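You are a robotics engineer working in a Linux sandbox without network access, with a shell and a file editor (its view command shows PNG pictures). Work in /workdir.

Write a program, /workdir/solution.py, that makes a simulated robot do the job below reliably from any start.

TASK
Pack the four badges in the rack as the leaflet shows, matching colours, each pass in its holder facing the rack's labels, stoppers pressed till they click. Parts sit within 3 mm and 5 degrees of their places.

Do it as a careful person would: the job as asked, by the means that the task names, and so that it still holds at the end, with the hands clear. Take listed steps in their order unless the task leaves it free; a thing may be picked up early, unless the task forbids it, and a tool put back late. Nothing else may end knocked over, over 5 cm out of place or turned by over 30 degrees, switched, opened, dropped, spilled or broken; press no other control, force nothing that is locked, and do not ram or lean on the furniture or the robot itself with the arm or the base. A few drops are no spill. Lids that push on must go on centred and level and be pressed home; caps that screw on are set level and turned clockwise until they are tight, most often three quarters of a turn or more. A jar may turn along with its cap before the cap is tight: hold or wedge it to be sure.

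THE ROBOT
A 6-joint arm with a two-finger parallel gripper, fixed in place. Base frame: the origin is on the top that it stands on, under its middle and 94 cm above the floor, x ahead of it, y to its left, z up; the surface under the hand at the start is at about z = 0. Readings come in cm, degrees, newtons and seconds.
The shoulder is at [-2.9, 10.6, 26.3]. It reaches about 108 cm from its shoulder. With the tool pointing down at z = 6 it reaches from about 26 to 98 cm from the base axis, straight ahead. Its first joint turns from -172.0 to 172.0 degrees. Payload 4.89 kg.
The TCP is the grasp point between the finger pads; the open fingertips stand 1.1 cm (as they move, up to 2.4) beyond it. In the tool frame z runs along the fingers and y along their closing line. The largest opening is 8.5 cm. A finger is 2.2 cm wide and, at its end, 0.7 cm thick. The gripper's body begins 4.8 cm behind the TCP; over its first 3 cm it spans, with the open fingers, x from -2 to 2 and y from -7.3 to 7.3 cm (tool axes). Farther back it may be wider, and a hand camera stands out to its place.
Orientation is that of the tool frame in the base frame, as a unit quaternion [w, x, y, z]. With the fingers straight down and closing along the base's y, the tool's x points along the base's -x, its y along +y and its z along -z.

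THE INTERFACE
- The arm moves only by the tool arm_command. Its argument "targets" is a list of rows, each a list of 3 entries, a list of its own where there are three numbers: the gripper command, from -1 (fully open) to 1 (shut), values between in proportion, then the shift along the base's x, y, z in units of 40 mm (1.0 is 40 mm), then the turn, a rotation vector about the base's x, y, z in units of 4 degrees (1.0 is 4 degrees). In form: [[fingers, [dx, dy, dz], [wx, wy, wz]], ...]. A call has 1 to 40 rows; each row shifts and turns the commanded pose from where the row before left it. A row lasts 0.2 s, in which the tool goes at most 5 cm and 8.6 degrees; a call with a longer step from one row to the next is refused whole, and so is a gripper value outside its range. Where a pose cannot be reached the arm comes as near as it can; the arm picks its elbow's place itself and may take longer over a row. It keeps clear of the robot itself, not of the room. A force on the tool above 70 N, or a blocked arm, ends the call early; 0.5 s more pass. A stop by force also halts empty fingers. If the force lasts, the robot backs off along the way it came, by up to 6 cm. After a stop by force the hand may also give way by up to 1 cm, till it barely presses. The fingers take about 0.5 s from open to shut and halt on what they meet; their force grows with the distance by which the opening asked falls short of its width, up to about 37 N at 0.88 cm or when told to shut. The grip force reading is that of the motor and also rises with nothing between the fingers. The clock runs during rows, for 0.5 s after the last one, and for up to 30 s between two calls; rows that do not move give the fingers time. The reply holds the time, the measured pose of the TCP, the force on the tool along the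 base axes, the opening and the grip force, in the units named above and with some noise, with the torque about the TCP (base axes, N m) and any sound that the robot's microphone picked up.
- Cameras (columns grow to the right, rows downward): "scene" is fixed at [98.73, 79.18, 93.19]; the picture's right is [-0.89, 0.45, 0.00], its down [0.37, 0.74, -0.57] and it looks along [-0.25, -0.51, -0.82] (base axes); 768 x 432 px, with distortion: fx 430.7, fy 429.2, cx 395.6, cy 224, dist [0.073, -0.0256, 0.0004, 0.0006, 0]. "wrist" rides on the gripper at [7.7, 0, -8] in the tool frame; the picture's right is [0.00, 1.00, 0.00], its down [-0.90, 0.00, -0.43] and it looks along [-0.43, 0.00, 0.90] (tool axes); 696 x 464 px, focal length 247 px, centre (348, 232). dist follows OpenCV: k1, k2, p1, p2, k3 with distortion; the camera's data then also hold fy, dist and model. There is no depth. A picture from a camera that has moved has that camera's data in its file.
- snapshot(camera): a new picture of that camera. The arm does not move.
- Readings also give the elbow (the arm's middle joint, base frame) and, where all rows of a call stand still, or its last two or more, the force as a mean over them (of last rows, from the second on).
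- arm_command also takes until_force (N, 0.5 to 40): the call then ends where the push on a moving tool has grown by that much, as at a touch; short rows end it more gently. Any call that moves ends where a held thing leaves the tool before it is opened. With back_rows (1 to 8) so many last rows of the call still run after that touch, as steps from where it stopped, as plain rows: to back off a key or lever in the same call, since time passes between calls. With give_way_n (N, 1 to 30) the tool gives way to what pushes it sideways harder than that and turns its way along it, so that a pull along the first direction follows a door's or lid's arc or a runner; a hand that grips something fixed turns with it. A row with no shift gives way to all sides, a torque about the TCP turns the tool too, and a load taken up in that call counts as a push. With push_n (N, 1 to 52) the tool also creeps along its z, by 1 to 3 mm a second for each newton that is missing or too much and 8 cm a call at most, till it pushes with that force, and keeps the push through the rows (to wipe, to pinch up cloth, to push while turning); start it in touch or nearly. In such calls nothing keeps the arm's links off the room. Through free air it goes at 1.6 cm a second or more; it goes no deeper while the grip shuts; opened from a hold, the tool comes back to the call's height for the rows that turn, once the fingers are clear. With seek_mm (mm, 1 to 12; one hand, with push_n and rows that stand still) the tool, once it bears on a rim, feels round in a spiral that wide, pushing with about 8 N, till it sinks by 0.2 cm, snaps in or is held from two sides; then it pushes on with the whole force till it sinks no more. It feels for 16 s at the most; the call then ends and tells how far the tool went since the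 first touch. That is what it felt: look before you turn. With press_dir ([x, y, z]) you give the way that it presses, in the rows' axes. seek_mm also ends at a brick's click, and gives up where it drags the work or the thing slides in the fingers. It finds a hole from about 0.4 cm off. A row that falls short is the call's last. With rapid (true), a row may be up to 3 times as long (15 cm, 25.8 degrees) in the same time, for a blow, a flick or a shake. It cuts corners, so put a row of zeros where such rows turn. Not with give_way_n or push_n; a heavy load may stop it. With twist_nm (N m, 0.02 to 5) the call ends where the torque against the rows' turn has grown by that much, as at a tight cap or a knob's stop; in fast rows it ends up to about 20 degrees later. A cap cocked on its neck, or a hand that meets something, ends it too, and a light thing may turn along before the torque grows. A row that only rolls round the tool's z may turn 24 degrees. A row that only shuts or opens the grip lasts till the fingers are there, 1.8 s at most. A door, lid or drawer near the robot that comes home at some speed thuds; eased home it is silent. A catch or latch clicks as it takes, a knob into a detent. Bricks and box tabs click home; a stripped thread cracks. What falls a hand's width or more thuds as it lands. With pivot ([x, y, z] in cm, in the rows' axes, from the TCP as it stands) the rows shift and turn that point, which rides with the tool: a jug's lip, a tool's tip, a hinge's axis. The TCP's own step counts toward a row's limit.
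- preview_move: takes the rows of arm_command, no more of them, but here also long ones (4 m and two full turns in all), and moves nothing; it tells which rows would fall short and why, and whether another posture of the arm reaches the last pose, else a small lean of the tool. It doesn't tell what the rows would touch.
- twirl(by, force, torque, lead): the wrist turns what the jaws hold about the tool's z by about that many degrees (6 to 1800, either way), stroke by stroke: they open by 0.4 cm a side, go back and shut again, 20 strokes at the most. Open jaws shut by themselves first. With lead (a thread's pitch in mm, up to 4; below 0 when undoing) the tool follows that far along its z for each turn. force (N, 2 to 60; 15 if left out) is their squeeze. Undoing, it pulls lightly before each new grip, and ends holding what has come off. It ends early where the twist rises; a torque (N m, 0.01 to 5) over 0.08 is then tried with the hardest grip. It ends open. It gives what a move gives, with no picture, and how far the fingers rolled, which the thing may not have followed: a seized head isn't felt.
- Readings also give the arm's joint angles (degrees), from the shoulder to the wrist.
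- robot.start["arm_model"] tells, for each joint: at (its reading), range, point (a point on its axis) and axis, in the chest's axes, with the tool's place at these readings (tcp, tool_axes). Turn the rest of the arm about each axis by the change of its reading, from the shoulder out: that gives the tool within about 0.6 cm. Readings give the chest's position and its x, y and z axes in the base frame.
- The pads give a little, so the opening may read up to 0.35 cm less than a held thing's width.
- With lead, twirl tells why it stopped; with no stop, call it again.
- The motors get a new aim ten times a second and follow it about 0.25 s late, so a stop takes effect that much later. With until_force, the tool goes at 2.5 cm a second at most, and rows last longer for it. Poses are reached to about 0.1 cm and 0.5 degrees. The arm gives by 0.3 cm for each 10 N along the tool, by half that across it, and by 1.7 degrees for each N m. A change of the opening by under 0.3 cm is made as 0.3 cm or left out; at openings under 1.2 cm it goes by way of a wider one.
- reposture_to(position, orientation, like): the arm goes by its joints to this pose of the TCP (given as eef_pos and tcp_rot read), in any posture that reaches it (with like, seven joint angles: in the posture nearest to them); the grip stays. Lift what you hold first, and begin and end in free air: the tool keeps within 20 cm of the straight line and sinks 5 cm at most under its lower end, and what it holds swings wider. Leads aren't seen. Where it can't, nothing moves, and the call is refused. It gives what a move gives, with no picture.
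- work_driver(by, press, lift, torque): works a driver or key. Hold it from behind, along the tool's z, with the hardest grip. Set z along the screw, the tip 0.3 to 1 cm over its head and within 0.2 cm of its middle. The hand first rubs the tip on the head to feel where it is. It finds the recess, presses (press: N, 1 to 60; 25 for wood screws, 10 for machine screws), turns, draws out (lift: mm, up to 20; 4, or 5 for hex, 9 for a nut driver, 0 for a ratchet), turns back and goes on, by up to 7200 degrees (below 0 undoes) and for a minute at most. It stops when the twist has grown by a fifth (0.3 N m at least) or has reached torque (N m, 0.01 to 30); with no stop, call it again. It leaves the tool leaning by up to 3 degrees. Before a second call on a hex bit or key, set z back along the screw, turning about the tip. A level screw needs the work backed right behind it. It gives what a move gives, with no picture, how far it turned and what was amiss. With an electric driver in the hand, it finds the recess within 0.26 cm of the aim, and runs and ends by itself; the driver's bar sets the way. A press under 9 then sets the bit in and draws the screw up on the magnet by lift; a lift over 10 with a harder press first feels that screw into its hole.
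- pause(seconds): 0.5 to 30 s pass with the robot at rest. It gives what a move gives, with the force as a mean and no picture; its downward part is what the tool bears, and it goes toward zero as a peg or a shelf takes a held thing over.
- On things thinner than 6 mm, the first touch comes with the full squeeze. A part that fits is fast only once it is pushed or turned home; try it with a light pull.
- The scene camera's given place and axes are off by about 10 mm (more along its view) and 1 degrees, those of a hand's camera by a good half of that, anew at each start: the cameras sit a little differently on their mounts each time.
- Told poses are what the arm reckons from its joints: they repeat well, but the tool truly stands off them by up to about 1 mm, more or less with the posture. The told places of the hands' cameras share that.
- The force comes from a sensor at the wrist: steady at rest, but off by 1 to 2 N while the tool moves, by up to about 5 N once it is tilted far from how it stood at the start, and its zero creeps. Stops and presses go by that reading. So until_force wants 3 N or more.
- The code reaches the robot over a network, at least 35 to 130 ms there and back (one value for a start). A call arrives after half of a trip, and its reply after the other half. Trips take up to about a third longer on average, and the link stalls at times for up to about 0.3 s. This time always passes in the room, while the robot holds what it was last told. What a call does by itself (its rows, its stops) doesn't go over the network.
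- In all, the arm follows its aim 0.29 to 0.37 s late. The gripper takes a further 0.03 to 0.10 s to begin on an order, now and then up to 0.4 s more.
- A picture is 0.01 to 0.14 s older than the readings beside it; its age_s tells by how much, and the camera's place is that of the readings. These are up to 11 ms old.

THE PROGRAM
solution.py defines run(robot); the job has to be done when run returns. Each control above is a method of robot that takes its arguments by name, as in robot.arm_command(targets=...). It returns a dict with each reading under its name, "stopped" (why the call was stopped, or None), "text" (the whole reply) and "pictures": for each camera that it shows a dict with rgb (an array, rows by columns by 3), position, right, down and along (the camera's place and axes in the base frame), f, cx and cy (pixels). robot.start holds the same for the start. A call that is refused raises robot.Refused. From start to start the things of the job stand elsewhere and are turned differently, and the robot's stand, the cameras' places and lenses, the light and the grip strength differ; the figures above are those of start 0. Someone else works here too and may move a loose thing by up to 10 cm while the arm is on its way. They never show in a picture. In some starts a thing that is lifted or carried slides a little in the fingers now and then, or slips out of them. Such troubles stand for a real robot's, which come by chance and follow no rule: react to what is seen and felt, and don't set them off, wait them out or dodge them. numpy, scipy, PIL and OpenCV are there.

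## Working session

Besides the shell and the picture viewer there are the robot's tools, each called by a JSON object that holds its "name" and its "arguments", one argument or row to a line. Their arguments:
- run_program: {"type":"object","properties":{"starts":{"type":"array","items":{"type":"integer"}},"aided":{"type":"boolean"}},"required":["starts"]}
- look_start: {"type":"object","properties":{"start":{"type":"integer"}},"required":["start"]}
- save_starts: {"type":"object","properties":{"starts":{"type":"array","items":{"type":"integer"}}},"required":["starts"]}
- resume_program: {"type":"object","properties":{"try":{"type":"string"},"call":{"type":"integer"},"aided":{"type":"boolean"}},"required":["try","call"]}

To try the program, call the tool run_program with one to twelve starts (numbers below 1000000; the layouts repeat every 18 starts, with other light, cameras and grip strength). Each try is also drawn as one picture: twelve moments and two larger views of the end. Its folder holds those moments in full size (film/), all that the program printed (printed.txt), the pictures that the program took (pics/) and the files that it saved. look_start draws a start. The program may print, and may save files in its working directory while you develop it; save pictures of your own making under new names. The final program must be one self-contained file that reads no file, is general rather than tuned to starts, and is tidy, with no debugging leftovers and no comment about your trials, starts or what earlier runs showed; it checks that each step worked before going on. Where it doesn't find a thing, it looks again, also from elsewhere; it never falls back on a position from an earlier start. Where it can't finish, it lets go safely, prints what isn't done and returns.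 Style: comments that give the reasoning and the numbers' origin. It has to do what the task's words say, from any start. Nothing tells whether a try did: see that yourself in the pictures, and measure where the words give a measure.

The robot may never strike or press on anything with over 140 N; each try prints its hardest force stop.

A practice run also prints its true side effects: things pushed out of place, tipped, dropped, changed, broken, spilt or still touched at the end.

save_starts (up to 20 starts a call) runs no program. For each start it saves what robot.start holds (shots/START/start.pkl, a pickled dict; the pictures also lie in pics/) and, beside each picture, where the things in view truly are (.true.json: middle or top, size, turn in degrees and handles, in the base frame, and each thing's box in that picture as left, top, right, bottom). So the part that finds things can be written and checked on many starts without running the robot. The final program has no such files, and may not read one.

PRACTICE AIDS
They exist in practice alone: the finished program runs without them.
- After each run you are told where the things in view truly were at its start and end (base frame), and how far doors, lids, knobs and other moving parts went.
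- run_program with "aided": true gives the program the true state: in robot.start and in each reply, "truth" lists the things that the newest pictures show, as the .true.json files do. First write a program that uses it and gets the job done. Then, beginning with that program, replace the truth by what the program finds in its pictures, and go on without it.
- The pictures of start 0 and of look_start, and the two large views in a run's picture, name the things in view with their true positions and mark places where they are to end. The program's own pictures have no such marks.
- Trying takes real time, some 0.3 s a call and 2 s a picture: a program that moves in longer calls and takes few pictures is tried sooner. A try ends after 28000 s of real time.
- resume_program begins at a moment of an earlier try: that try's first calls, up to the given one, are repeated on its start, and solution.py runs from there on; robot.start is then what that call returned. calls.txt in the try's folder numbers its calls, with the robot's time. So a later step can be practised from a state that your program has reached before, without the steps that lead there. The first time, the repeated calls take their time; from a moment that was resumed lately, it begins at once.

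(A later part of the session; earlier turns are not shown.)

View /workdir/v/s0.png

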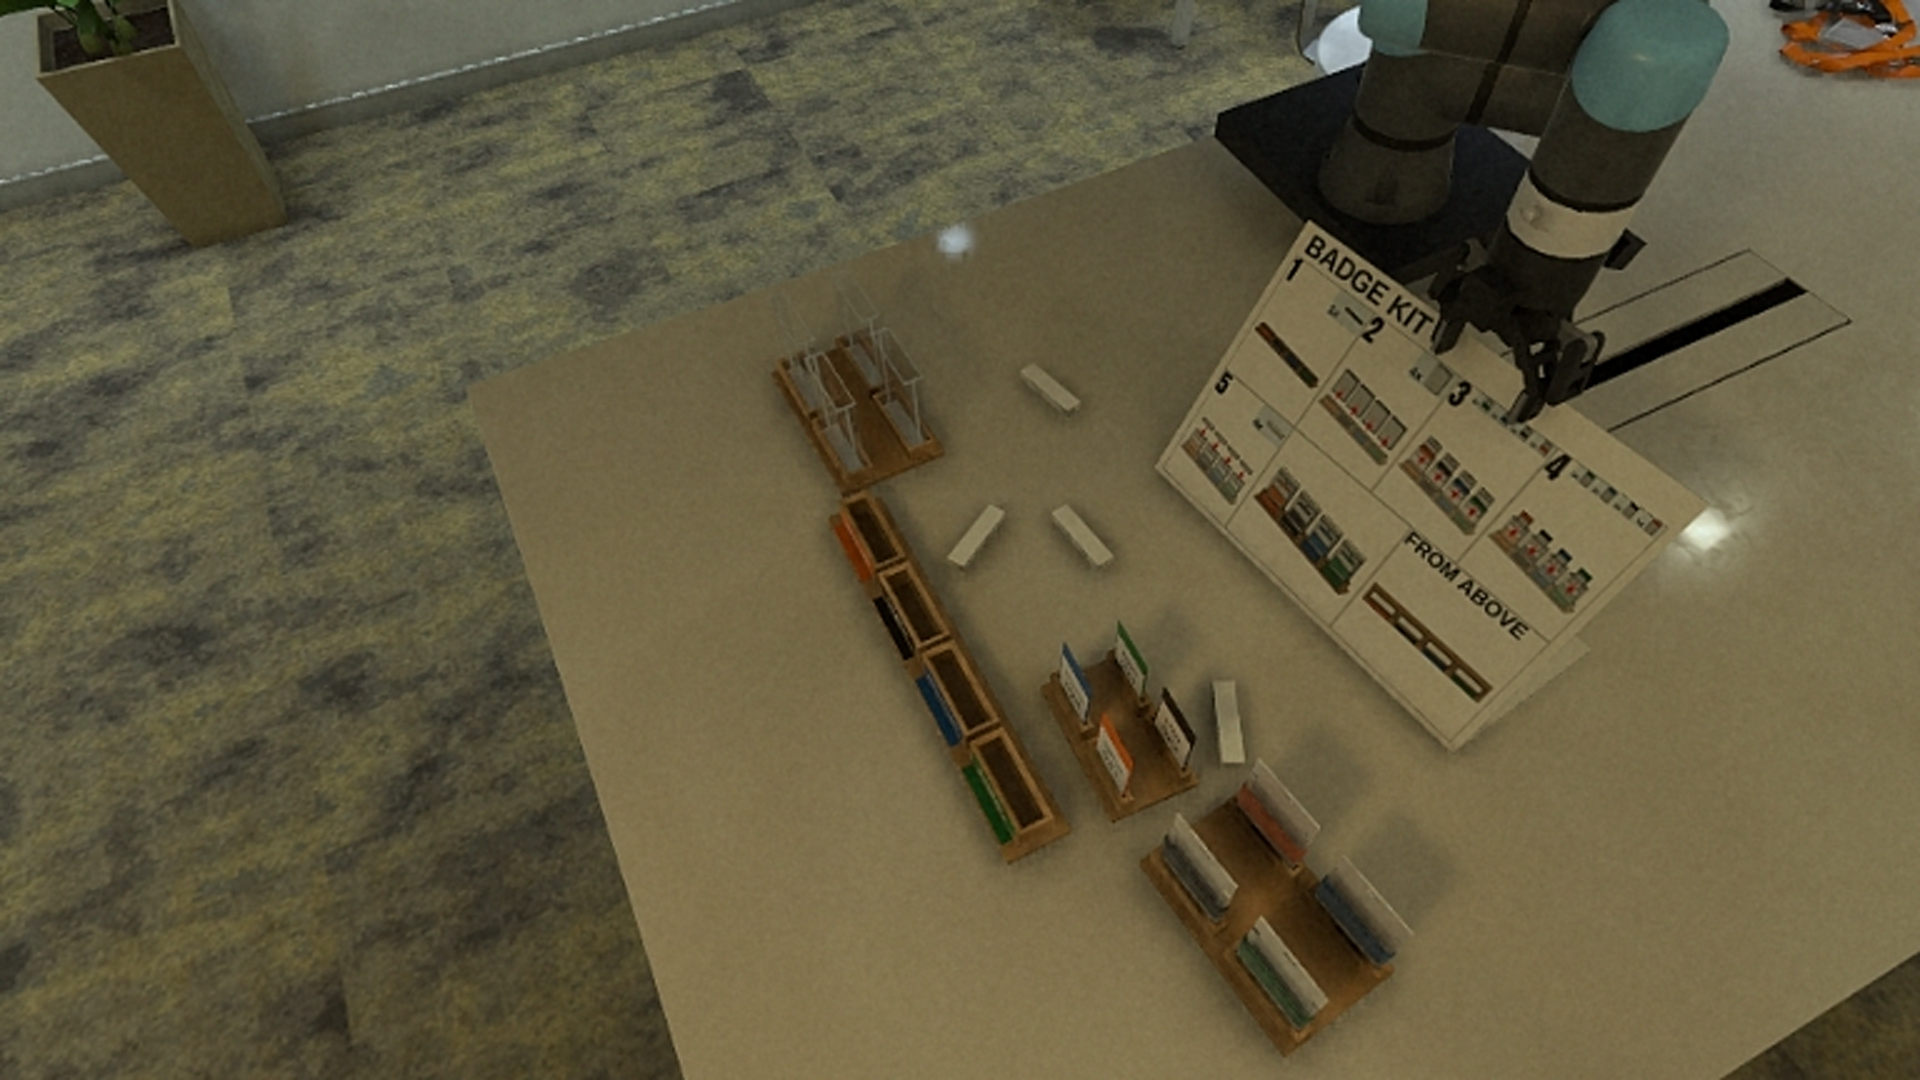

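View /workdir/v/m0.png

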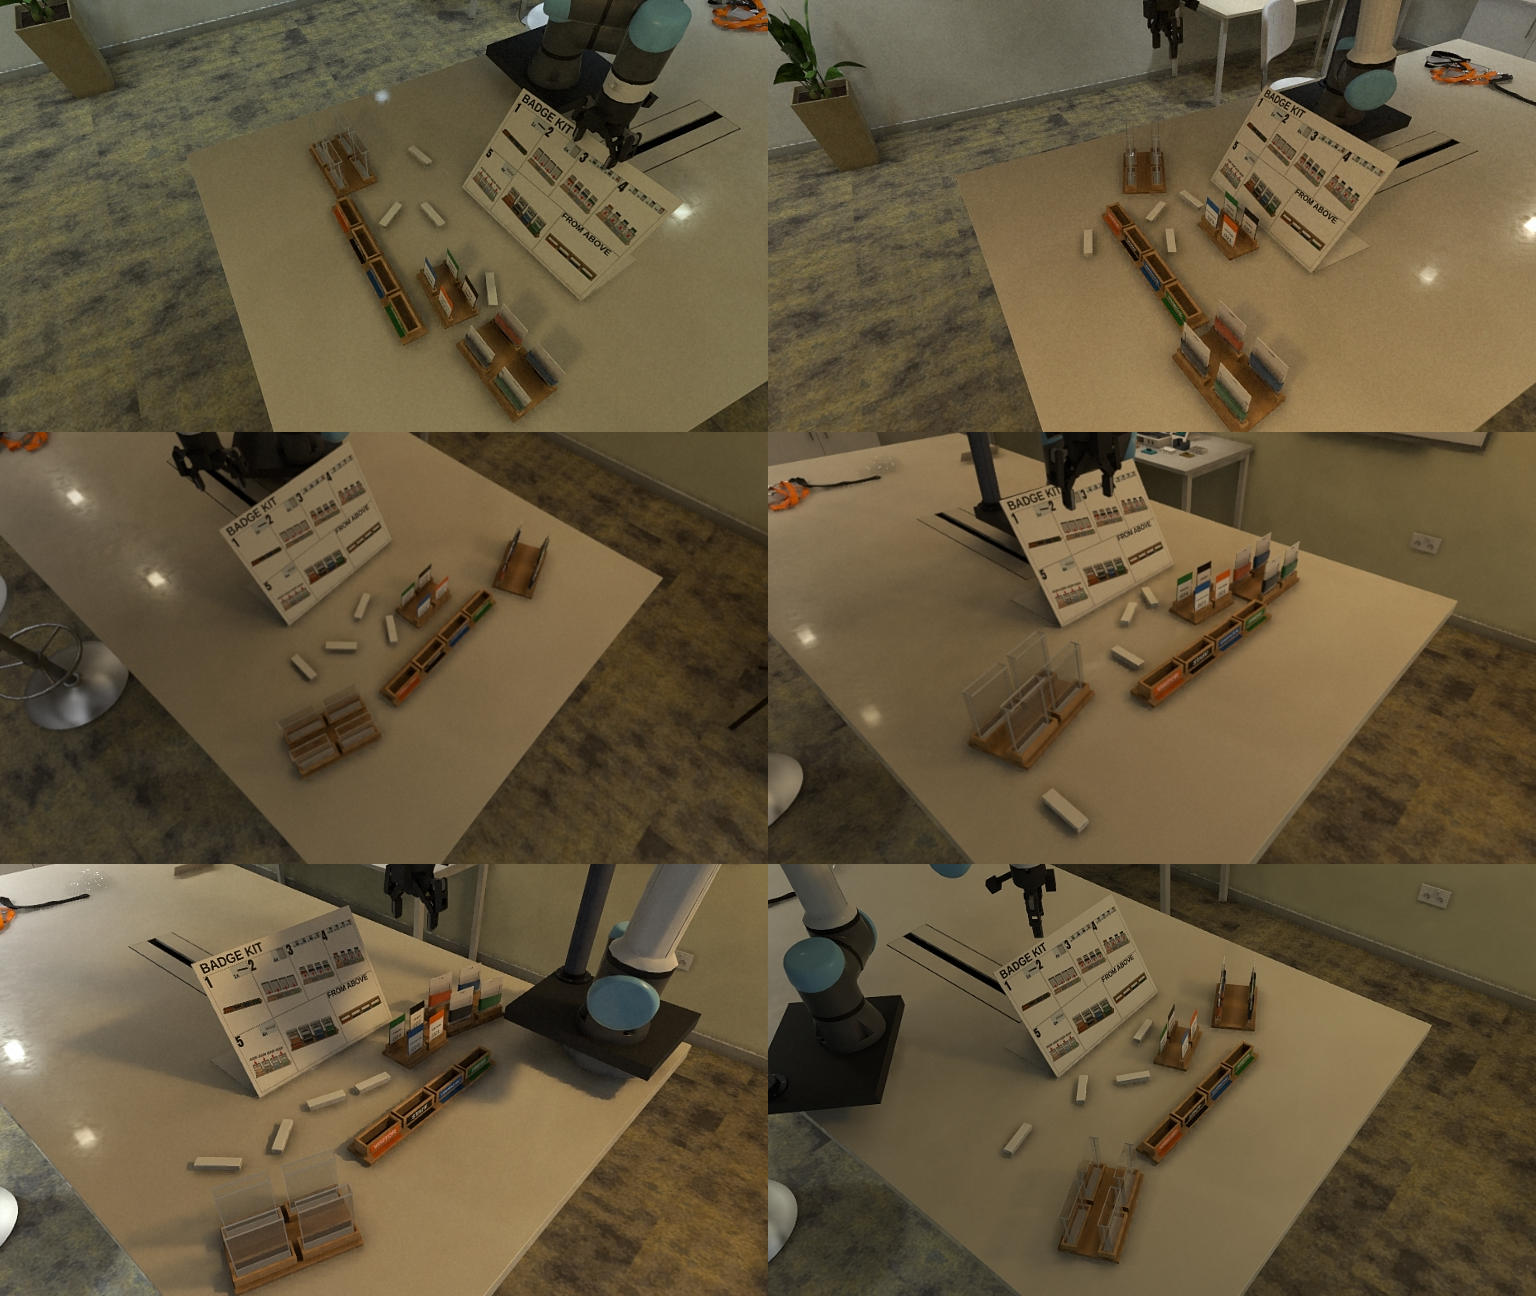

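View /workdir/v/m1.png

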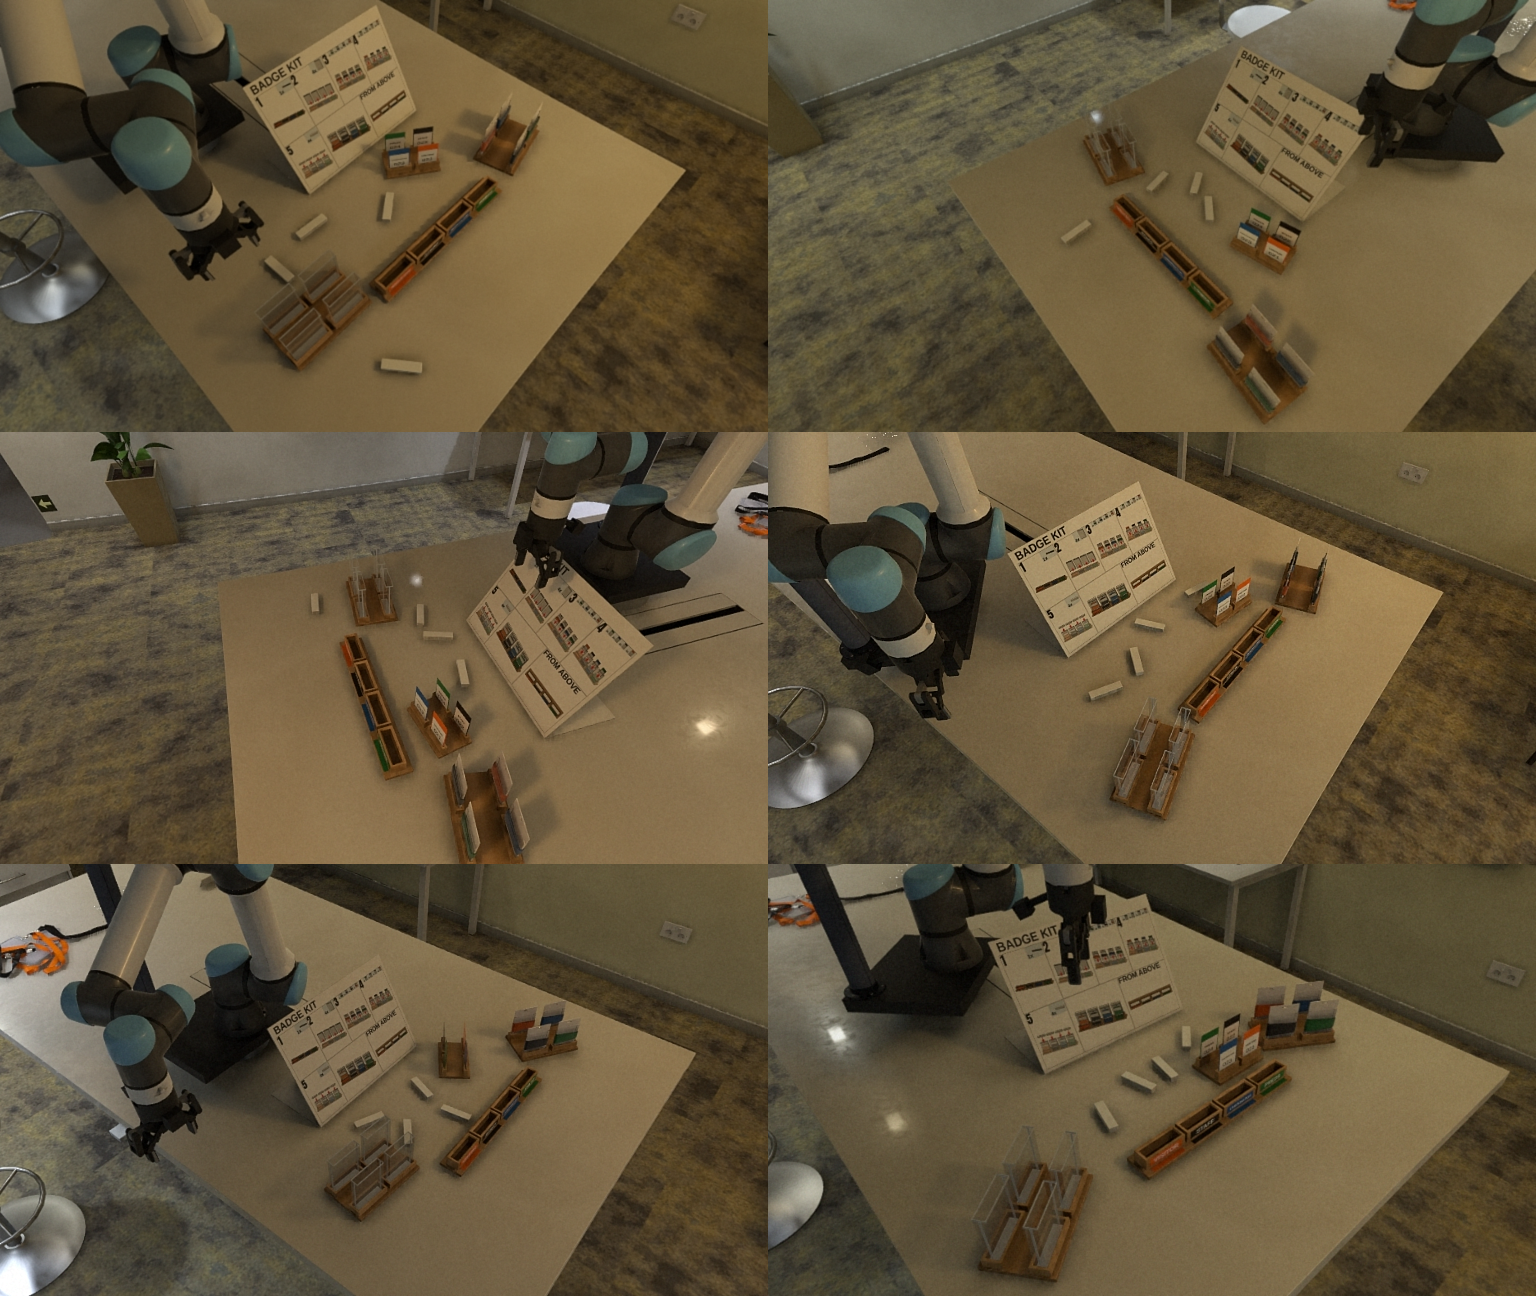

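View /workdir/v/m2.png

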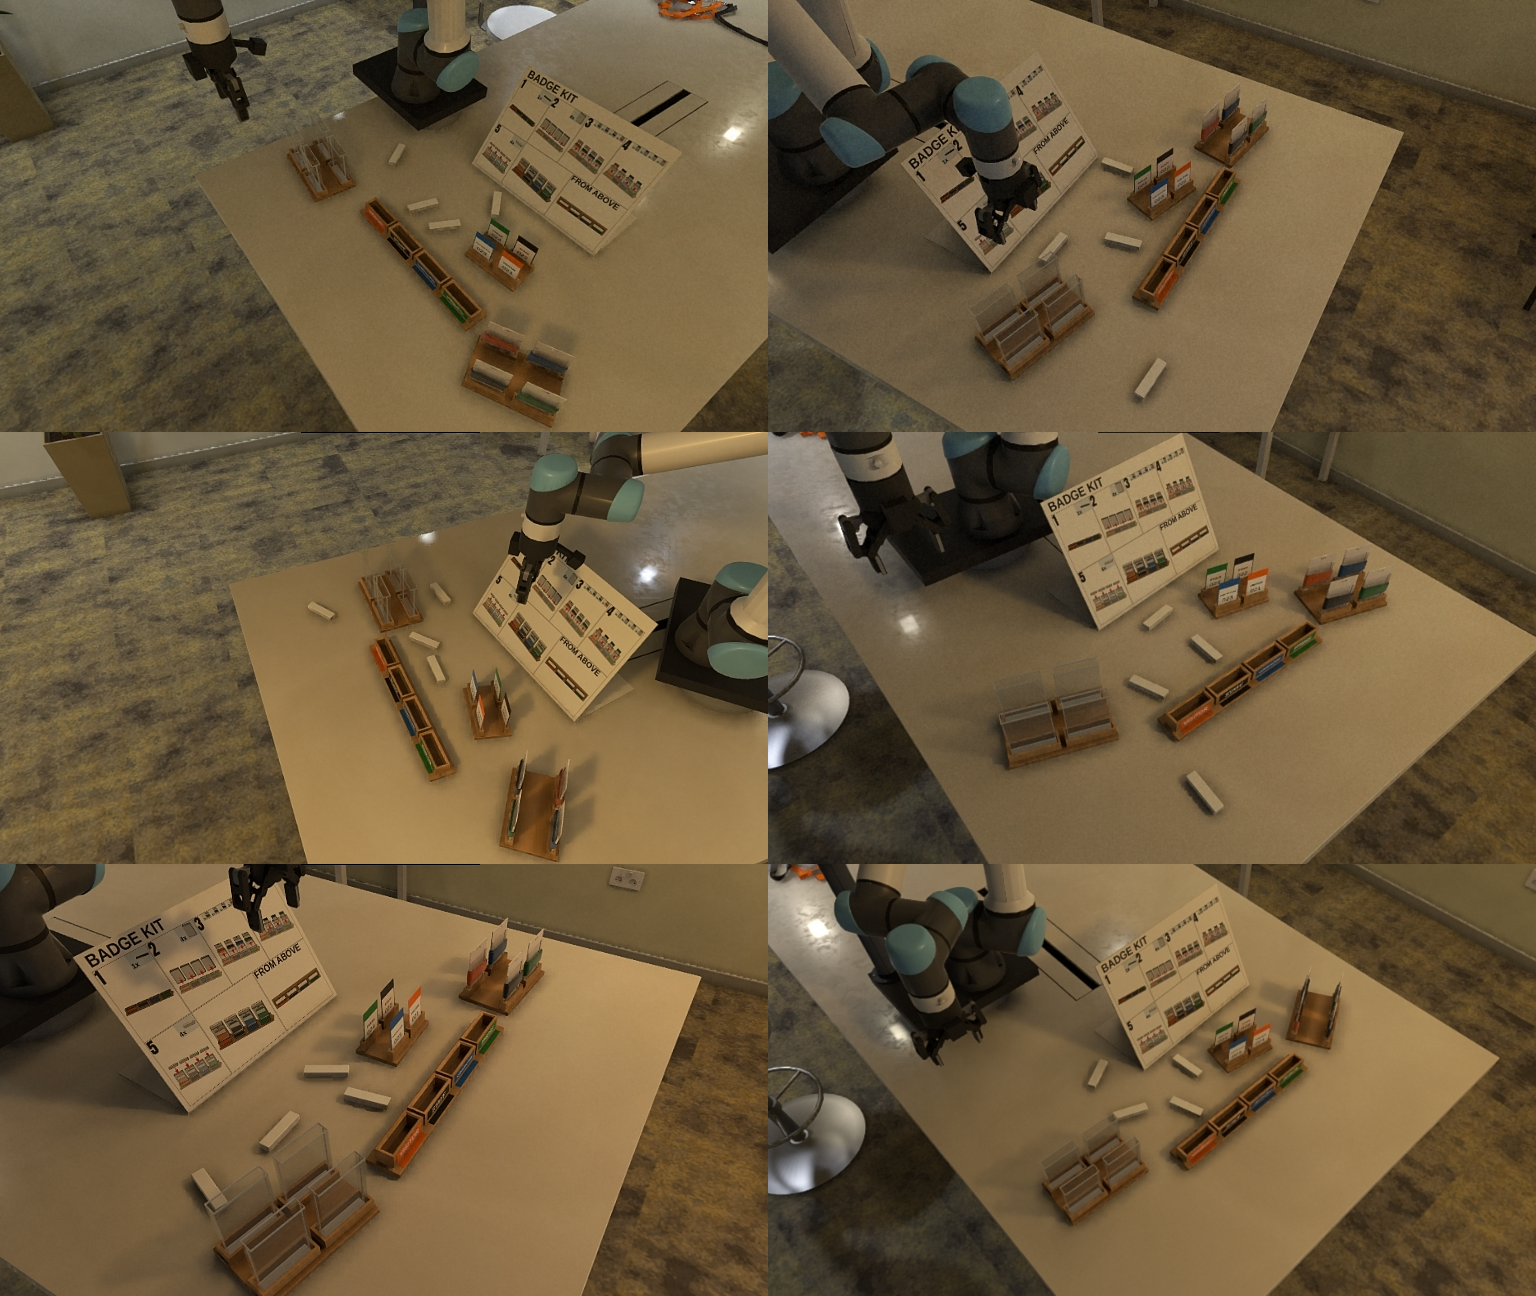

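```bash
cd /workdir && python3 -c "
import json,numpy as np
for s in range(18):
    T={}
    for c in ('scene','wrist'):
        for t in json.load(open(f'shots/{s}/pics/000_{c}.true.json'))['things']:
            T[(t['name'],tuple(t['centre']))]=t
    print('--',s)
    by={}
    for (n,c),t in sorted(T.items()):
        k=n.split()[-1]
        by.setdefault(k,[]).append('%s(%.1f,%.1f,%.1f|%d|r%.0f)'%(n[:3],*c,t['yaw'],np.hypot(c[0],c[1])))
    for k,v in by.items(): print('  ',k,' '.join(v))
"
python3 -c "
import pickle,cv2,numpy as np
d=pickle.load(open('/workdir/shots/16/start.pkl','rb'))
im=d['pictures']['scene']['rgb'][:,:,::-1]
cv2.imwrite('/workdir/v/leaf.png',cv2.resize(im[0:260,60:350],None,fx=5,fy=5,interpolation=cv2.INTER_CUBIC))
"
```

```text
-- 0
   bundle bla(70.9,60.4,6.2|97|r93) blu(61.4,69.0,6.2|97|r92) gre(69.8,69.9,6.2|97|r99) ora(62.5,59.4,6.2|97|r86)
   sleeve cle(70.5,0.9,6.8|91|r71) cle(70.8,-9.7,6.8|91|r71) cle(78.1,1.1,6.8|91|r78) cle(78.4,-9.5,6.8|91|r79)
   pass con(71.1,40.9,5.3|87|r82) pre(65.3,41.2,5.3|87|r77) sta(65.5,48.8,5.3|87|r82) vis(71.5,48.5,5.3|87|r86)
   stopper sle(52.9,3.4,0.9|103|r53) sle(58.9,48.8,0.9|-118|r76) sle(60.2,23.7,0.9|-83|r65) sle(70.1,18.6,0.9|31|r73)
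-- 1
   bundle bla(90.6,48.5,6.2|96|r103) blu(81.2,57.1,6.2|96|r99) gre(89.5,58.0,6.2|96|r107) ora(82.3,47.5,6.2|96|r95)
   sleeve cle(62.9,-17.1,6.8|64|r65) cle(67.6,-7.6,6.8|64|r68) cle(69.7,-20.5,6.8|64|r73) cle(74.4,-11.0,6.8|64|r75)
   pass con(65.7,17.6,5.3|89|r68) pre(60.0,17.7,5.3|89|r63) sta(59.9,25.3,5.3|89|r65) vis(65.9,25.2,5.3|89|r71)
   stopper sle(63.7,5.3,0.9|-82|r64) sle(74.9,5.1,0.9|33|r75) sle(77.1,16.9,0.9|-115|r79) sle(95.2,7.2,0.9|-112|r95)
-- 2
   bundle bla(56.0,66.7,6.2|155|r87) blu(43.7,63.3,6.2|155|r77) gre(47.3,70.9,6.2|155|r85) ora(52.4,59.2,6.2|155|r79)
   sleeve cle(92.2,13.3,6.8|115|r93) cle(96.7,3.7,6.8|115|r97) cle(99.0,16.5,6.8|115|r100) cle(103.5,6.9,6.8|115|r104)
   pass con(65.1,34.9,5.3|136|r74) pre(61.1,30.8,5.3|136|r68) sta(55.5,35.9,5.3|136|r66) vis(59.7,40.2,5.3|136|r72)
   stopper sle(60.9,17.9,0.9|-20|r63) sle(68.9,25.9,0.9|-173|r74) sle(73.4,12.1,0.9|-94|r74) sle(79.2,2.3,0.9|41|r79)
-- 3
   bundle bla(72.5,8.6,6.2|91|r73) blu(63.8,18.0,6.2|91|r66) gre(72.2,18.2,6.2|91|r74) ora(64.1,8.4,6.2|91|r65)
   sleeve cle(58.4,-53.5,6.8|106|r79) cle(61.4,-63.7,6.8|106|r88) cle(65.8,-51.4,6.8|106|r83) cle(68.7,-61.6,6.8|106|r92)
   pass con(65.2,-10.0,5.3|87|r66) pre(59.5,-9.7,5.3|87|r60) sta(59.6,-2.1,5.3|87|r60) vis(65.6,-2.4,5.3|87|r66)
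   stopper sle(50.5,-12.5,0.9|-29|r52) sle(52.1,-21.5,0.9|-59|r56) sle(64.0,-33.9,0.9|0|r72) sle(83.4,-66.8,0.9|-179|r107)
-- 4
   bundle bla(17.8,-32.2,6.2|166|r37) blu(6.4,-38.0,6.2|166|r39) gre(8.5,-29.8,6.2|166|r31) ora(15.7,-40.4,6.2|166|r43)
   sleeve cle(79.4,-17.2,6.8|157|r81) cle(82.4,-10.2,6.8|157|r83) cle(89.2,-21.4,6.8|157|r92) cle(92.2,-14.4,6.8|157|r93)
   pass con(35.3,-32.0,5.3|-180|r48) pre(35.3,-37.8,5.3|-180|r52) sta(27.7,-38.0,5.3|-180|r47) vis(27.7,-32.0,5.3|-180|r42)
   stopper sle(48.8,-32.9,0.9|-12|r59) sle(59.7,-36.2,0.9|-20|r70) sle(72.6,-34.6,0.9|36|r80) sle(85.1,-37.8,0.9|131|r93)
-- 5
   bundle bla(106.4,2.4,6.2|74|r106) blu(100.9,13.9,6.2|74|r102) gre(109.0,11.7,6.2|74|r110) ora(98.3,4.7,6.2|74|r98)
   sleeve cle(57.6,-55.8,6.8|70|r80) cle(61.2,-45.9,6.8|70|r76) cle(64.8,-58.4,6.8|70|r87) cle(68.4,-48.5,6.8|70|r84)
   pass con(86.5,-10.6,5.3|64|r87) pre(81.3,-8.1,5.3|64|r82) sta(84.4,-1.2,5.3|64|r84) vis(89.8,-3.8,5.3|64|r90)
   stopper sle(44.9,-31.2,0.9|59|r55) sle(59.8,-17.9,0.9|83|r62) sle(72.6,-15.7,0.9|-175|r74) sle(77.0,1.1,0.9|-122|r77)
-- 6
   bundle bla(74.6,56.4,6.2|103|r94) blu(64.3,63.9,6.2|103|r91) gre(72.5,65.7,6.2|103|r98) ora(66.4,54.5,6.2|103|r86)
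   sleeve cle(65.4,-14.2,6.8|90|r67) cle(65.4,-3.6,6.8|90|r65) cle(73.0,-14.2,6.8|90|r74) cle(73.0,-3.6,6.8|90|r73)
   pass con(54.2,32.6,5.3|54|r63) pre(49.5,35.9,5.3|54|r61) sta(53.7,42.2,5.3|54|r68) vis(58.6,38.8,5.3|54|r70)
   stopper sle(50.7,4.8,0.9|-92|r51) sle(54.3,-7.9,0.9|3|r55) sle(60.3,22.1,0.9|128|r64) sle(90.0,-4.3,0.9|38|r90)
-- 7
   bundle bla(59.0,71.9,6.2|130|r93) blu(46.4,74.0,6.2|130|r87) gre(52.8,79.3,6.2|130|r95) ora(52.5,66.6,6.2|130|r85)
   sleeve cle(88.0,15.3,6.8|121|r89) cle(93.5,6.2,6.8|121|r94) cle(94.5,19.2,6.8|121|r96) cle(100.0,10.1,6.8|121|r101)
   pass con(54.2,42.8,5.3|149|r69) pre(51.3,37.9,5.3|149|r64) sta(44.6,41.5,5.3|149|r61) vis(47.7,46.7,5.3|149|r67)
   stopper sle(63.7,31.2,0.9|-84|r71) sle(67.7,22.2,0.9|81|r71) sle(78.9,22.5,0.9|-120|r82) sle(98.4,42.3,0.9|50|r107)
-- 8
   bundle bla(75.5,48.6,6.2|77|r90) blu(69.5,59.9,6.2|77|r92) gre(77.7,58.0,6.2|77|r97) ora(67.3,50.5,6.2|77|r84)
   sleeve cle(70.4,-21.5,6.8|84|r74) cle(71.5,-11.0,6.8|84|r72) cle(78.0,-22.3,6.8|84|r81) cle(79.1,-11.7,6.8|84|r80)
   pass con(75.7,28.6,5.3|99|r81) pre(70.0,27.7,5.3|99|r75) sta(68.6,35.2,5.3|99|r77) vis(74.5,36.1,5.3|99|r83)
   stopper sle(60.3,19.3,0.9|74|r63) sle(61.1,4.5,0.9|159|r61) sle(62.7,-5.2,0.9|-111|r63) sle(91.4,-19.4,0.9|81|r93)
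-- 9
   bundle bla(108.2,-5.9,6.2|63|r108) blu(105.0,6.5,6.2|63|r105) gre(112.5,2.7,6.2|63|r113) ora(100.7,-2.1,6.2|63|r101)
   sleeve cle(51.3,-54.4,6.8|64|r75) cle(56.0,-44.9,6.8|64|r72) cle(58.1,-57.8,6.8|64|r82) cle(62.8,-48.3,6.8|64|r79)
   pass con(80.7,-9.0,5.3|35|r81) pre(77.4,-4.3,5.3|35|r78) sta(83.5,0.3,5.3|35|r84) vis(87.0,-4.7,5.3|35|r87)
   stopper sle(47.0,-30.6,0.9|-162|r56) sle(55.4,-22.2,0.9|-83|r60) sle(60.1,-10.1,0.9|-22|r61) sle(75.6,2.5,0.9|-151|r76)
-- 10
   bundle bla(76.1,49.4,6.2|55|r91) blu(74.7,62.0,6.2|55|r97) gre(81.6,57.2,6.2|55|r100) ora(69.2,54.2,6.2|55|r88)
   sleeve cle(62.1,-19.8,6.8|85|r65) cle(63.1,-9.3,6.8|85|r64) cle(69.7,-20.6,6.8|85|r73) cle(70.7,-10.0,6.8|85|r71)
   pass con(63.3,31.4,5.3|126|r71) pre(58.6,28.1,5.3|126|r65) sta(53.9,34.1,5.3|126|r64) vis(58.8,37.6,5.3|126|r70)
   stopper sle(54.2,-1.2,0.9|-114|r54) sle(58.3,17.2,0.9|161|r61) sle(64.8,1.7,0.9|129|r65) sle(71.0,15.1,0.9|-171|r73)
-- 11
   bundle bla(90.0,-19.9,6.2|14|r92) blu(97.3,-9.4,6.2|14|r98) gre(99.4,-17.6,6.2|14|r101) ora(88.0,-11.7,6.2|14|r89)
   sleeve cle(39.4,-77.1,6.8|83|r87) cle(40.7,-66.6,6.8|83|r78) cle(47.0,-78.1,6.8|83|r91) cle(48.2,-67.5,6.8|83|r83)
   pass con(76.9,-32.3,5.3|44|r83) pre(72.9,-28.1,5.3|44|r78) sta(78.1,-22.6,5.3|44|r81) vis(82.3,-26.9,5.3|44|r87)
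   stopper sle(51.7,-47.7,0.9|120|r70) sle(57.5,-36.5,0.9|-31|r68) sle(63.0,-31.5,0.9|-54|r70) sle(67.7,-19.3,0.9|-88|r70)
-- 12
   bundle bla(48.4,77.2,6.2|118|r91) blu(36.4,81.7,6.2|118|r89) gre(43.8,85.7,6.2|118|r96) ora(41.0,73.2,6.2|118|r84)
   sleeve cle(39.4,-0.7,6.8|83|r39) cle(40.6,9.8,6.8|83|r42) cle(46.9,-1.6,6.8|83|r47) cle(48.2,8.9,6.8|83|r49)
   pass con(27.7,54.0,5.3|99|r61) pre(22.0,53.1,5.3|99|r57) sta(20.6,60.6,5.3|99|r64) vis(26.6,61.5,5.3|99|r67)
   stopper sle(12.1,43.8,0.9|40|r45) sle(22.2,12.4,0.9|31|r25) sle(28.2,41.1,0.9|153|r50) sle(28.5,32.4,0.9|-18|r43)
-- 13
   bundle bla(83.1,59.1,6.2|82|r102) blu(76.1,69.8,6.2|82|r103) gre(84.4,68.6,6.2|82|r109) ora(74.7,60.3,6.2|82|r96)
   sleeve cle(63.2,-10.7,6.8|74|r64) cle(66.1,-0.5,6.8|74|r66) cle(70.5,-12.7,6.8|74|r72) cle(73.4,-2.5,6.8|74|r73)
   pass con(74.7,33.3,5.3|72|r82) pre(69.3,35.0,5.3|72|r78) sta(71.3,42.3,5.3|72|r83) vis(77.0,40.5,5.3|72|r87)
   stopper sle(59.2,39.7,0.9|4|r71) sle(60.1,10.9,0.9|-90|r61) sle(72.7,20.3,0.9|13|r75) sle(94.6,-5.3,0.9|-93|r95)
-- 14
   bundle bla(36.6,49.6,6.2|98|r62) blu(26.9,58.0,6.2|98|r64) gre(35.2,59.2,6.2|98|r69) ora(28.3,48.5,6.2|98|r56)
   sleeve cle(80.1,9.4,6.8|134|r81) cle(85.6,14.7,6.8|134|r87) cle(87.5,1.8,6.8|134|r88) cle(93.0,7.1,6.8|134|r93)
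   pass con(53.5,31.4,5.3|120|r62) pre(48.5,28.5,5.3|120|r56) sta(44.5,34.9,5.3|120|r57) vis(49.6,38.0,5.3|120|r62)
   stopper sle(65.0,26.4,0.9|132|r70) sle(71.5,18.6,0.9|174|r74) sle(74.2,0.1,0.9|-38|r74) sle(102.3,19.9,0.9|169|r104)
-- 15
   bundle bla(74.1,49.8,6.2|73|r89) blu(69.0,61.4,6.2|73|r92) gre(77.0,58.9,6.2|73|r97) ora(66.1,52.3,6.2|73|r84)
   sleeve cle(55.7,-20.7,6.8|70|r59) cle(59.4,-10.8,6.8|70|r60) cle(62.8,-23.4,6.8|70|r67) cle(66.5,-13.4,6.8|70|r68)
   pass con(57.4,31.3,5.3|77|r65) pre(51.8,32.6,5.3|77|r61) sta(53.3,40.1,5.3|77|r67) vis(59.2,38.7,5.3|77|r71)
   stopper sle(49.9,16.7,0.9|101|r53) sle(64.1,19.0,0.9|-180|r67) sle(64.7,2.4,0.9|-159|r65) sle(89.5,-4.6,0.9|176|r90)
-- 16
   bundle bla(85.7,50.7,6.2|86|r100) blu(77.9,60.8,6.2|86|r99) gre(86.3,60.3,6.2|86|r105) ora(77.3,51.3,6.2|86|r93)
   sleeve cle(75.2,-20.7,6.8|77|r78) cle(77.6,-10.4,6.8|77|r78) cle(82.6,-22.5,6.8|77|r86) cle(85.0,-12.2,6.8|77|r86)
   pass con(72.9,24.8,5.3|93|r77) pre(67.2,24.5,5.3|93|r72) sta(66.6,32.1,5.3|93|r74) vis(72.6,32.4,5.3|93|r80)
   stopper sle(64.2,-17.8,0.9|159|r67) sle(64.4,13.0,0.9|30|r66) sle(66.0,-3.0,0.9|90|r66) sle(74.8,10.8,0.9|-170|r76)
-- 17
   bundle bla(79.3,58.6,6.2|120|r99) blu(67.3,62.8,6.2|120|r92) gre(74.5,66.9,6.2|120|r100) ora(72.0,54.4,6.2|120|r90)
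   sleeve cle(66.1,-17.9,6.8|87|r68) cle(66.7,-7.3,6.8|87|r67) cle(73.7,-18.3,6.8|87|r76) cle(74.3,-7.7,6.8|87|r75)
   pass con(69.1,34.2,5.3|81|r77) pre(63.5,35.2,5.3|81|r73) sta(64.4,42.7,5.3|81|r77) vis(70.3,41.7,5.3|81|r82)
   stopper sle(48.2,5.7,0.9|119|r49) sle(61.8,24.1,0.9|6|r66) sle(62.5,4.3,0.9|68|r63) sle(70.7,15.3,0.9|19|r72)
```

View /workdir/v/leaf.png

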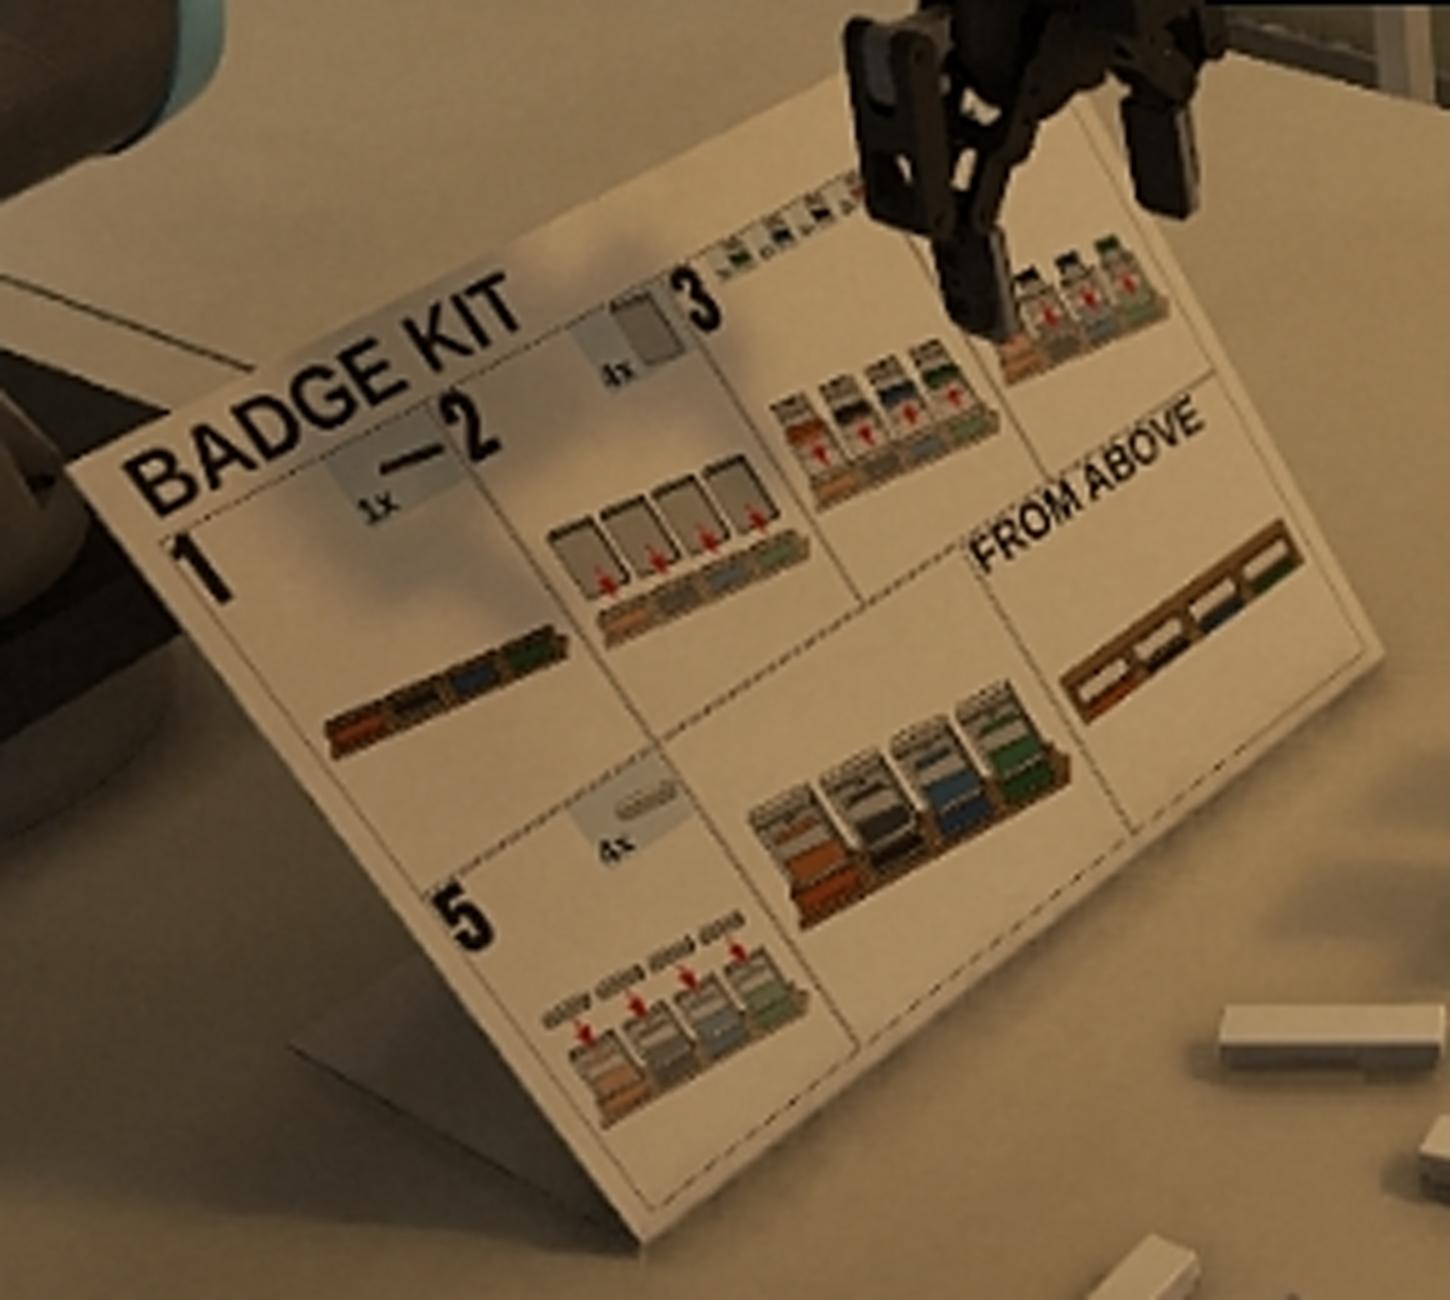

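{"name": "look_start", "arguments": {
  "start": 4
}}

```text
clock: 0.0
eef_pos: [31.37, -37.03, 32.21]
tcp_rot: [0.0, 0.0, 1.0, 0.0]
wrist_force: [0.0, 0.0, 0.0]
ft_torque: [0.0, 0.0, 0.0]
width: 8.51
grasp_force: 0.0
joint angles: [-73.0, -6.0, 0.0, 114.1, 108.1, 90.0, -72.9]
elbow: [5.4, 4.48, 68.62]
chest position: [-0.02, -0.02, 26.31]
chest axes: [[1.0, 0.0, 0.0], [0.0, 1.0, 0.0], [0.0, 0.0, 1.0]]
pictures: runs/002_start4/pics/000_scene.png, runs/002_start4/pics/000_wrist.png
```

View /workdir/runs/002_start4/pics/000_scene.png

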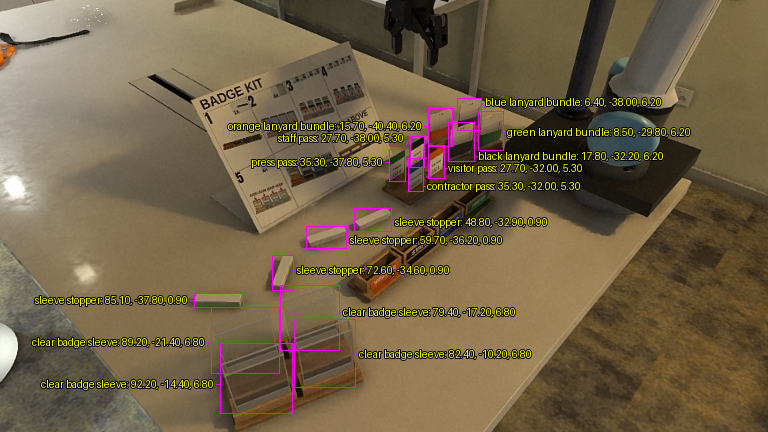

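View /workdir/runs/002_start4/pics/000_wrist.png

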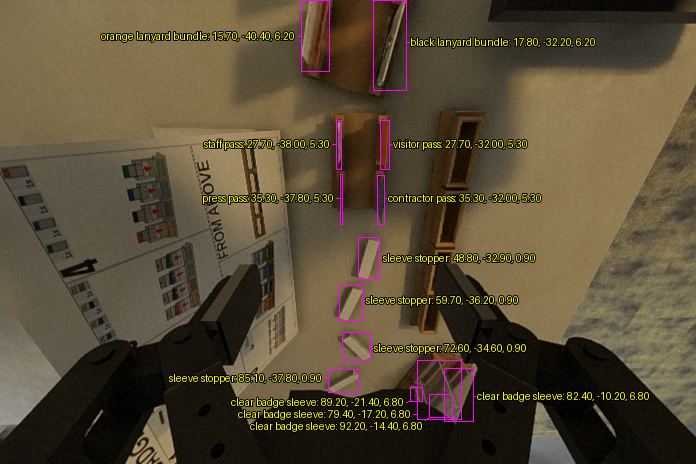

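```bash
mkdir -p /workdir/dev && cd /workdir/dev && cat > geo.py <<'EOF'
import numpy as np, cv2, pickle, json
from scipy.spatial.transform import Rotation as Rot
def load(s):
    return pickle.load(open(f'/workdir/shots/{s}/start.pkl','rb'))
class Cam:
    def __init__(s,p):
        s.p=np.array(p['position'],float); R=np.array([p['right'],p['down'],p['along']],float)
        u,_,v=np.linalg.svd(R); s.R=u@v
        s.K=np.array([[p['f'],0,p['cx']],[0,p.get('fy',p['f']),p['cy']],[0,0,1.]])
        s.d=np.array(p.get('dist',[0,0,0,0,0]),float); s.rgb=p.get('rgb')
    def proj(s,X):
        X=np.asarray(X,float); sh=X.shape[:-1]
        c=(X.reshape(-1,3)-s.p)@s.R.T
        return cv2.projectPoints(c,np.zeros(3),np.zeros(3),s.K,s.d)[0].reshape(*sh,2)
    def ray(s,uv):
        uv=np.asarray(uv,float); sh=uv.shape[:-1]
        n=cv2.undistortPoints(uv.reshape(-1,1,2),s.K,s.d).reshape(-1,2)
        return (np.c_[n,np.ones(len(n))]@s.R).reshape(*sh,3)
    def at(s,uv,z):
        r=s.ray(uv); return s.p+r*((z-s.p[2])/r[...,2])[...,None]
EOF
python3 -c "
from geo import *
d=load(4); c=Cam(d['pictures']['scene'])
print(c.at([[260,232],[394,155]],0))
for z in (20,25,28,30): print(z,c.at([[192,100],[349,42]],z))
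print('rack',c.at([[349,288],[366,302],[496,200],[482,192]],0.5))
w=Cam(d['pictures']['wrist'])
print(w.at([[443,111],[484,111],[412,330]],1))
"

```

```text
[[ 69.50403512 -48.67374442   0.        ]
 [ 27.72400422 -47.78412636   0.        ]]
20 [[ 64.23030728 -74.69008111  20.        ]
 [ 18.10015299 -73.1510615   20.        ]]
25 [[ 68.45020131 -65.3371642   25.        ]
 [ 26.43734033 -63.93550799  25.        ]]
28 [[ 70.98213773 -59.72541405  28.        ]
 [ 31.43965274 -58.40617589  28.        ]]
30 [[ 72.67009534 -55.98424728  30.        ]
 [ 34.77452768 -54.71995448  30.        ]]
rack [[ 67.95094825 -22.31387852   0.5       ]
 [ 68.20432533 -17.41791461   0.5       ]
 [ 26.03399314 -17.12257838   0.5       ]
 [ 25.72832489 -21.2851454    0.5       ]]
[[ 23.09624578 -23.42586572   1.        ]
 [ 23.09291939 -17.59137537   1.        ]
 [ 65.5728326  -23.09525058   1.        ]]
```

```bash
cd /workdir && cat > dev/mv.py <<'EOF'
import numpy as np, cv2, pickle
from scipy.spatial.transform import Rotation as Rot
def q2R(q): return Rot.from_quat([q[1],q[2],q[3],q[0]]).as_matrix()
def R2q(R):
    x,y,z,w=Rot.from_matrix(R).as_quat(); return [w,x,y,z]
CAM_T=np.array([7.7,0,-8.]); CAM_R=np.array([[0,1,0],[-0.9026,0,-0.4304],[-0.4304,0,0.9026]])
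class M:
    def __init__(s,robot):
        s.r=robot; s.last=robot.start; s.g=-1; s.n=0
    @property
    def p(s): return np.array(s.last['eef_pos'],float)
    @property
    def R(s): return q2R(s.last['tcp_rot'])
    def goto(s,p,R=None,g=None,v=4.0,w=8.0,**kw):
        if g is not None: s.g=g
        R=s.R if R is None else R
        d=np.array(p,float)-s.p; rv=Rot.from_matrix(R@s.R.T).as_rotvec(degrees=True)
        n=int(max(1,np.ceil(np.linalg.norm(d)/v),np.ceil(np.linalg.norm(rv)/w)))
        rows=[[s.g,(d/n/4).tolist(),(rv/n/4).tolist()]]*n
        while rows:
            s.last=s.r.arm_command(targets=rows[:40],**kw); rows=rows[40:]
        print('goto',np.round(p,2),'->',s.last['eef_pos'],s.last['stopped'],s.last['joint angles'],s.last['wrist_force'],s.last['width'],s.last['clock'])
        return s.last
    def snap(s,name,cam='wrist'):
        o=s.r.snapshot(camera=cam)
        pickle.dump(o,open(name+'.pkl','wb'))
        return o
    def campose(s,cp,target,up=(0,0,1)):
        a=np.array(target,float)-cp; a/=np.linalg.norm(a)
        r=np.cross(a,up); r/=np.linalg.norm(r); d=np.cross(a,r)
        R=np.array([r,d,a]).T@CAM_R
        return np.array(cp)-R@CAM_T,R
def down(yaw):
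    return Rot.from_euler('z',yaw,degrees=True).as_matrix()@np.diag([-1.,1,-1])
EOF
cat dev/mv.py > solution.py && cat >> solution.py <<'EOF'
def run(robot):
    m=M(robot)
    print(robot.start.keys())
    print(robot.start.get('truth'))
    n=np.array([0.02,0.85,0.53])
    up=np.array([0,-0.53,0.85])
    b=np.array([48.6,-48.2,0])
    m.goto([45,-25,32],down(-90))
    print(m.last['text'])
    print(m.last.keys(), m.last['pictures'].keys())
    m.snap('a0')
    for i,(dx,h,dist) in enumerate([(0,15,27),(-13,20,17),(0,20,17),(12,20,17),(0,9,19),(-12,9,19),(12,9,19)]):
        t=b+np.array([dx,0,0])+up*h
        nn=n.copy()
        if h<10: nn=np.array([0,0.7,0.72])
        cp=t+nn*dist
        p,R=m.campose(cp+np.array([0,0,1.]),t-up*2)
        m.goto(p,R)
        m.snap(f'leaf{i}')
    m.goto([45,-25,32],down(-90))
EOF
```

```text
(no output)
```

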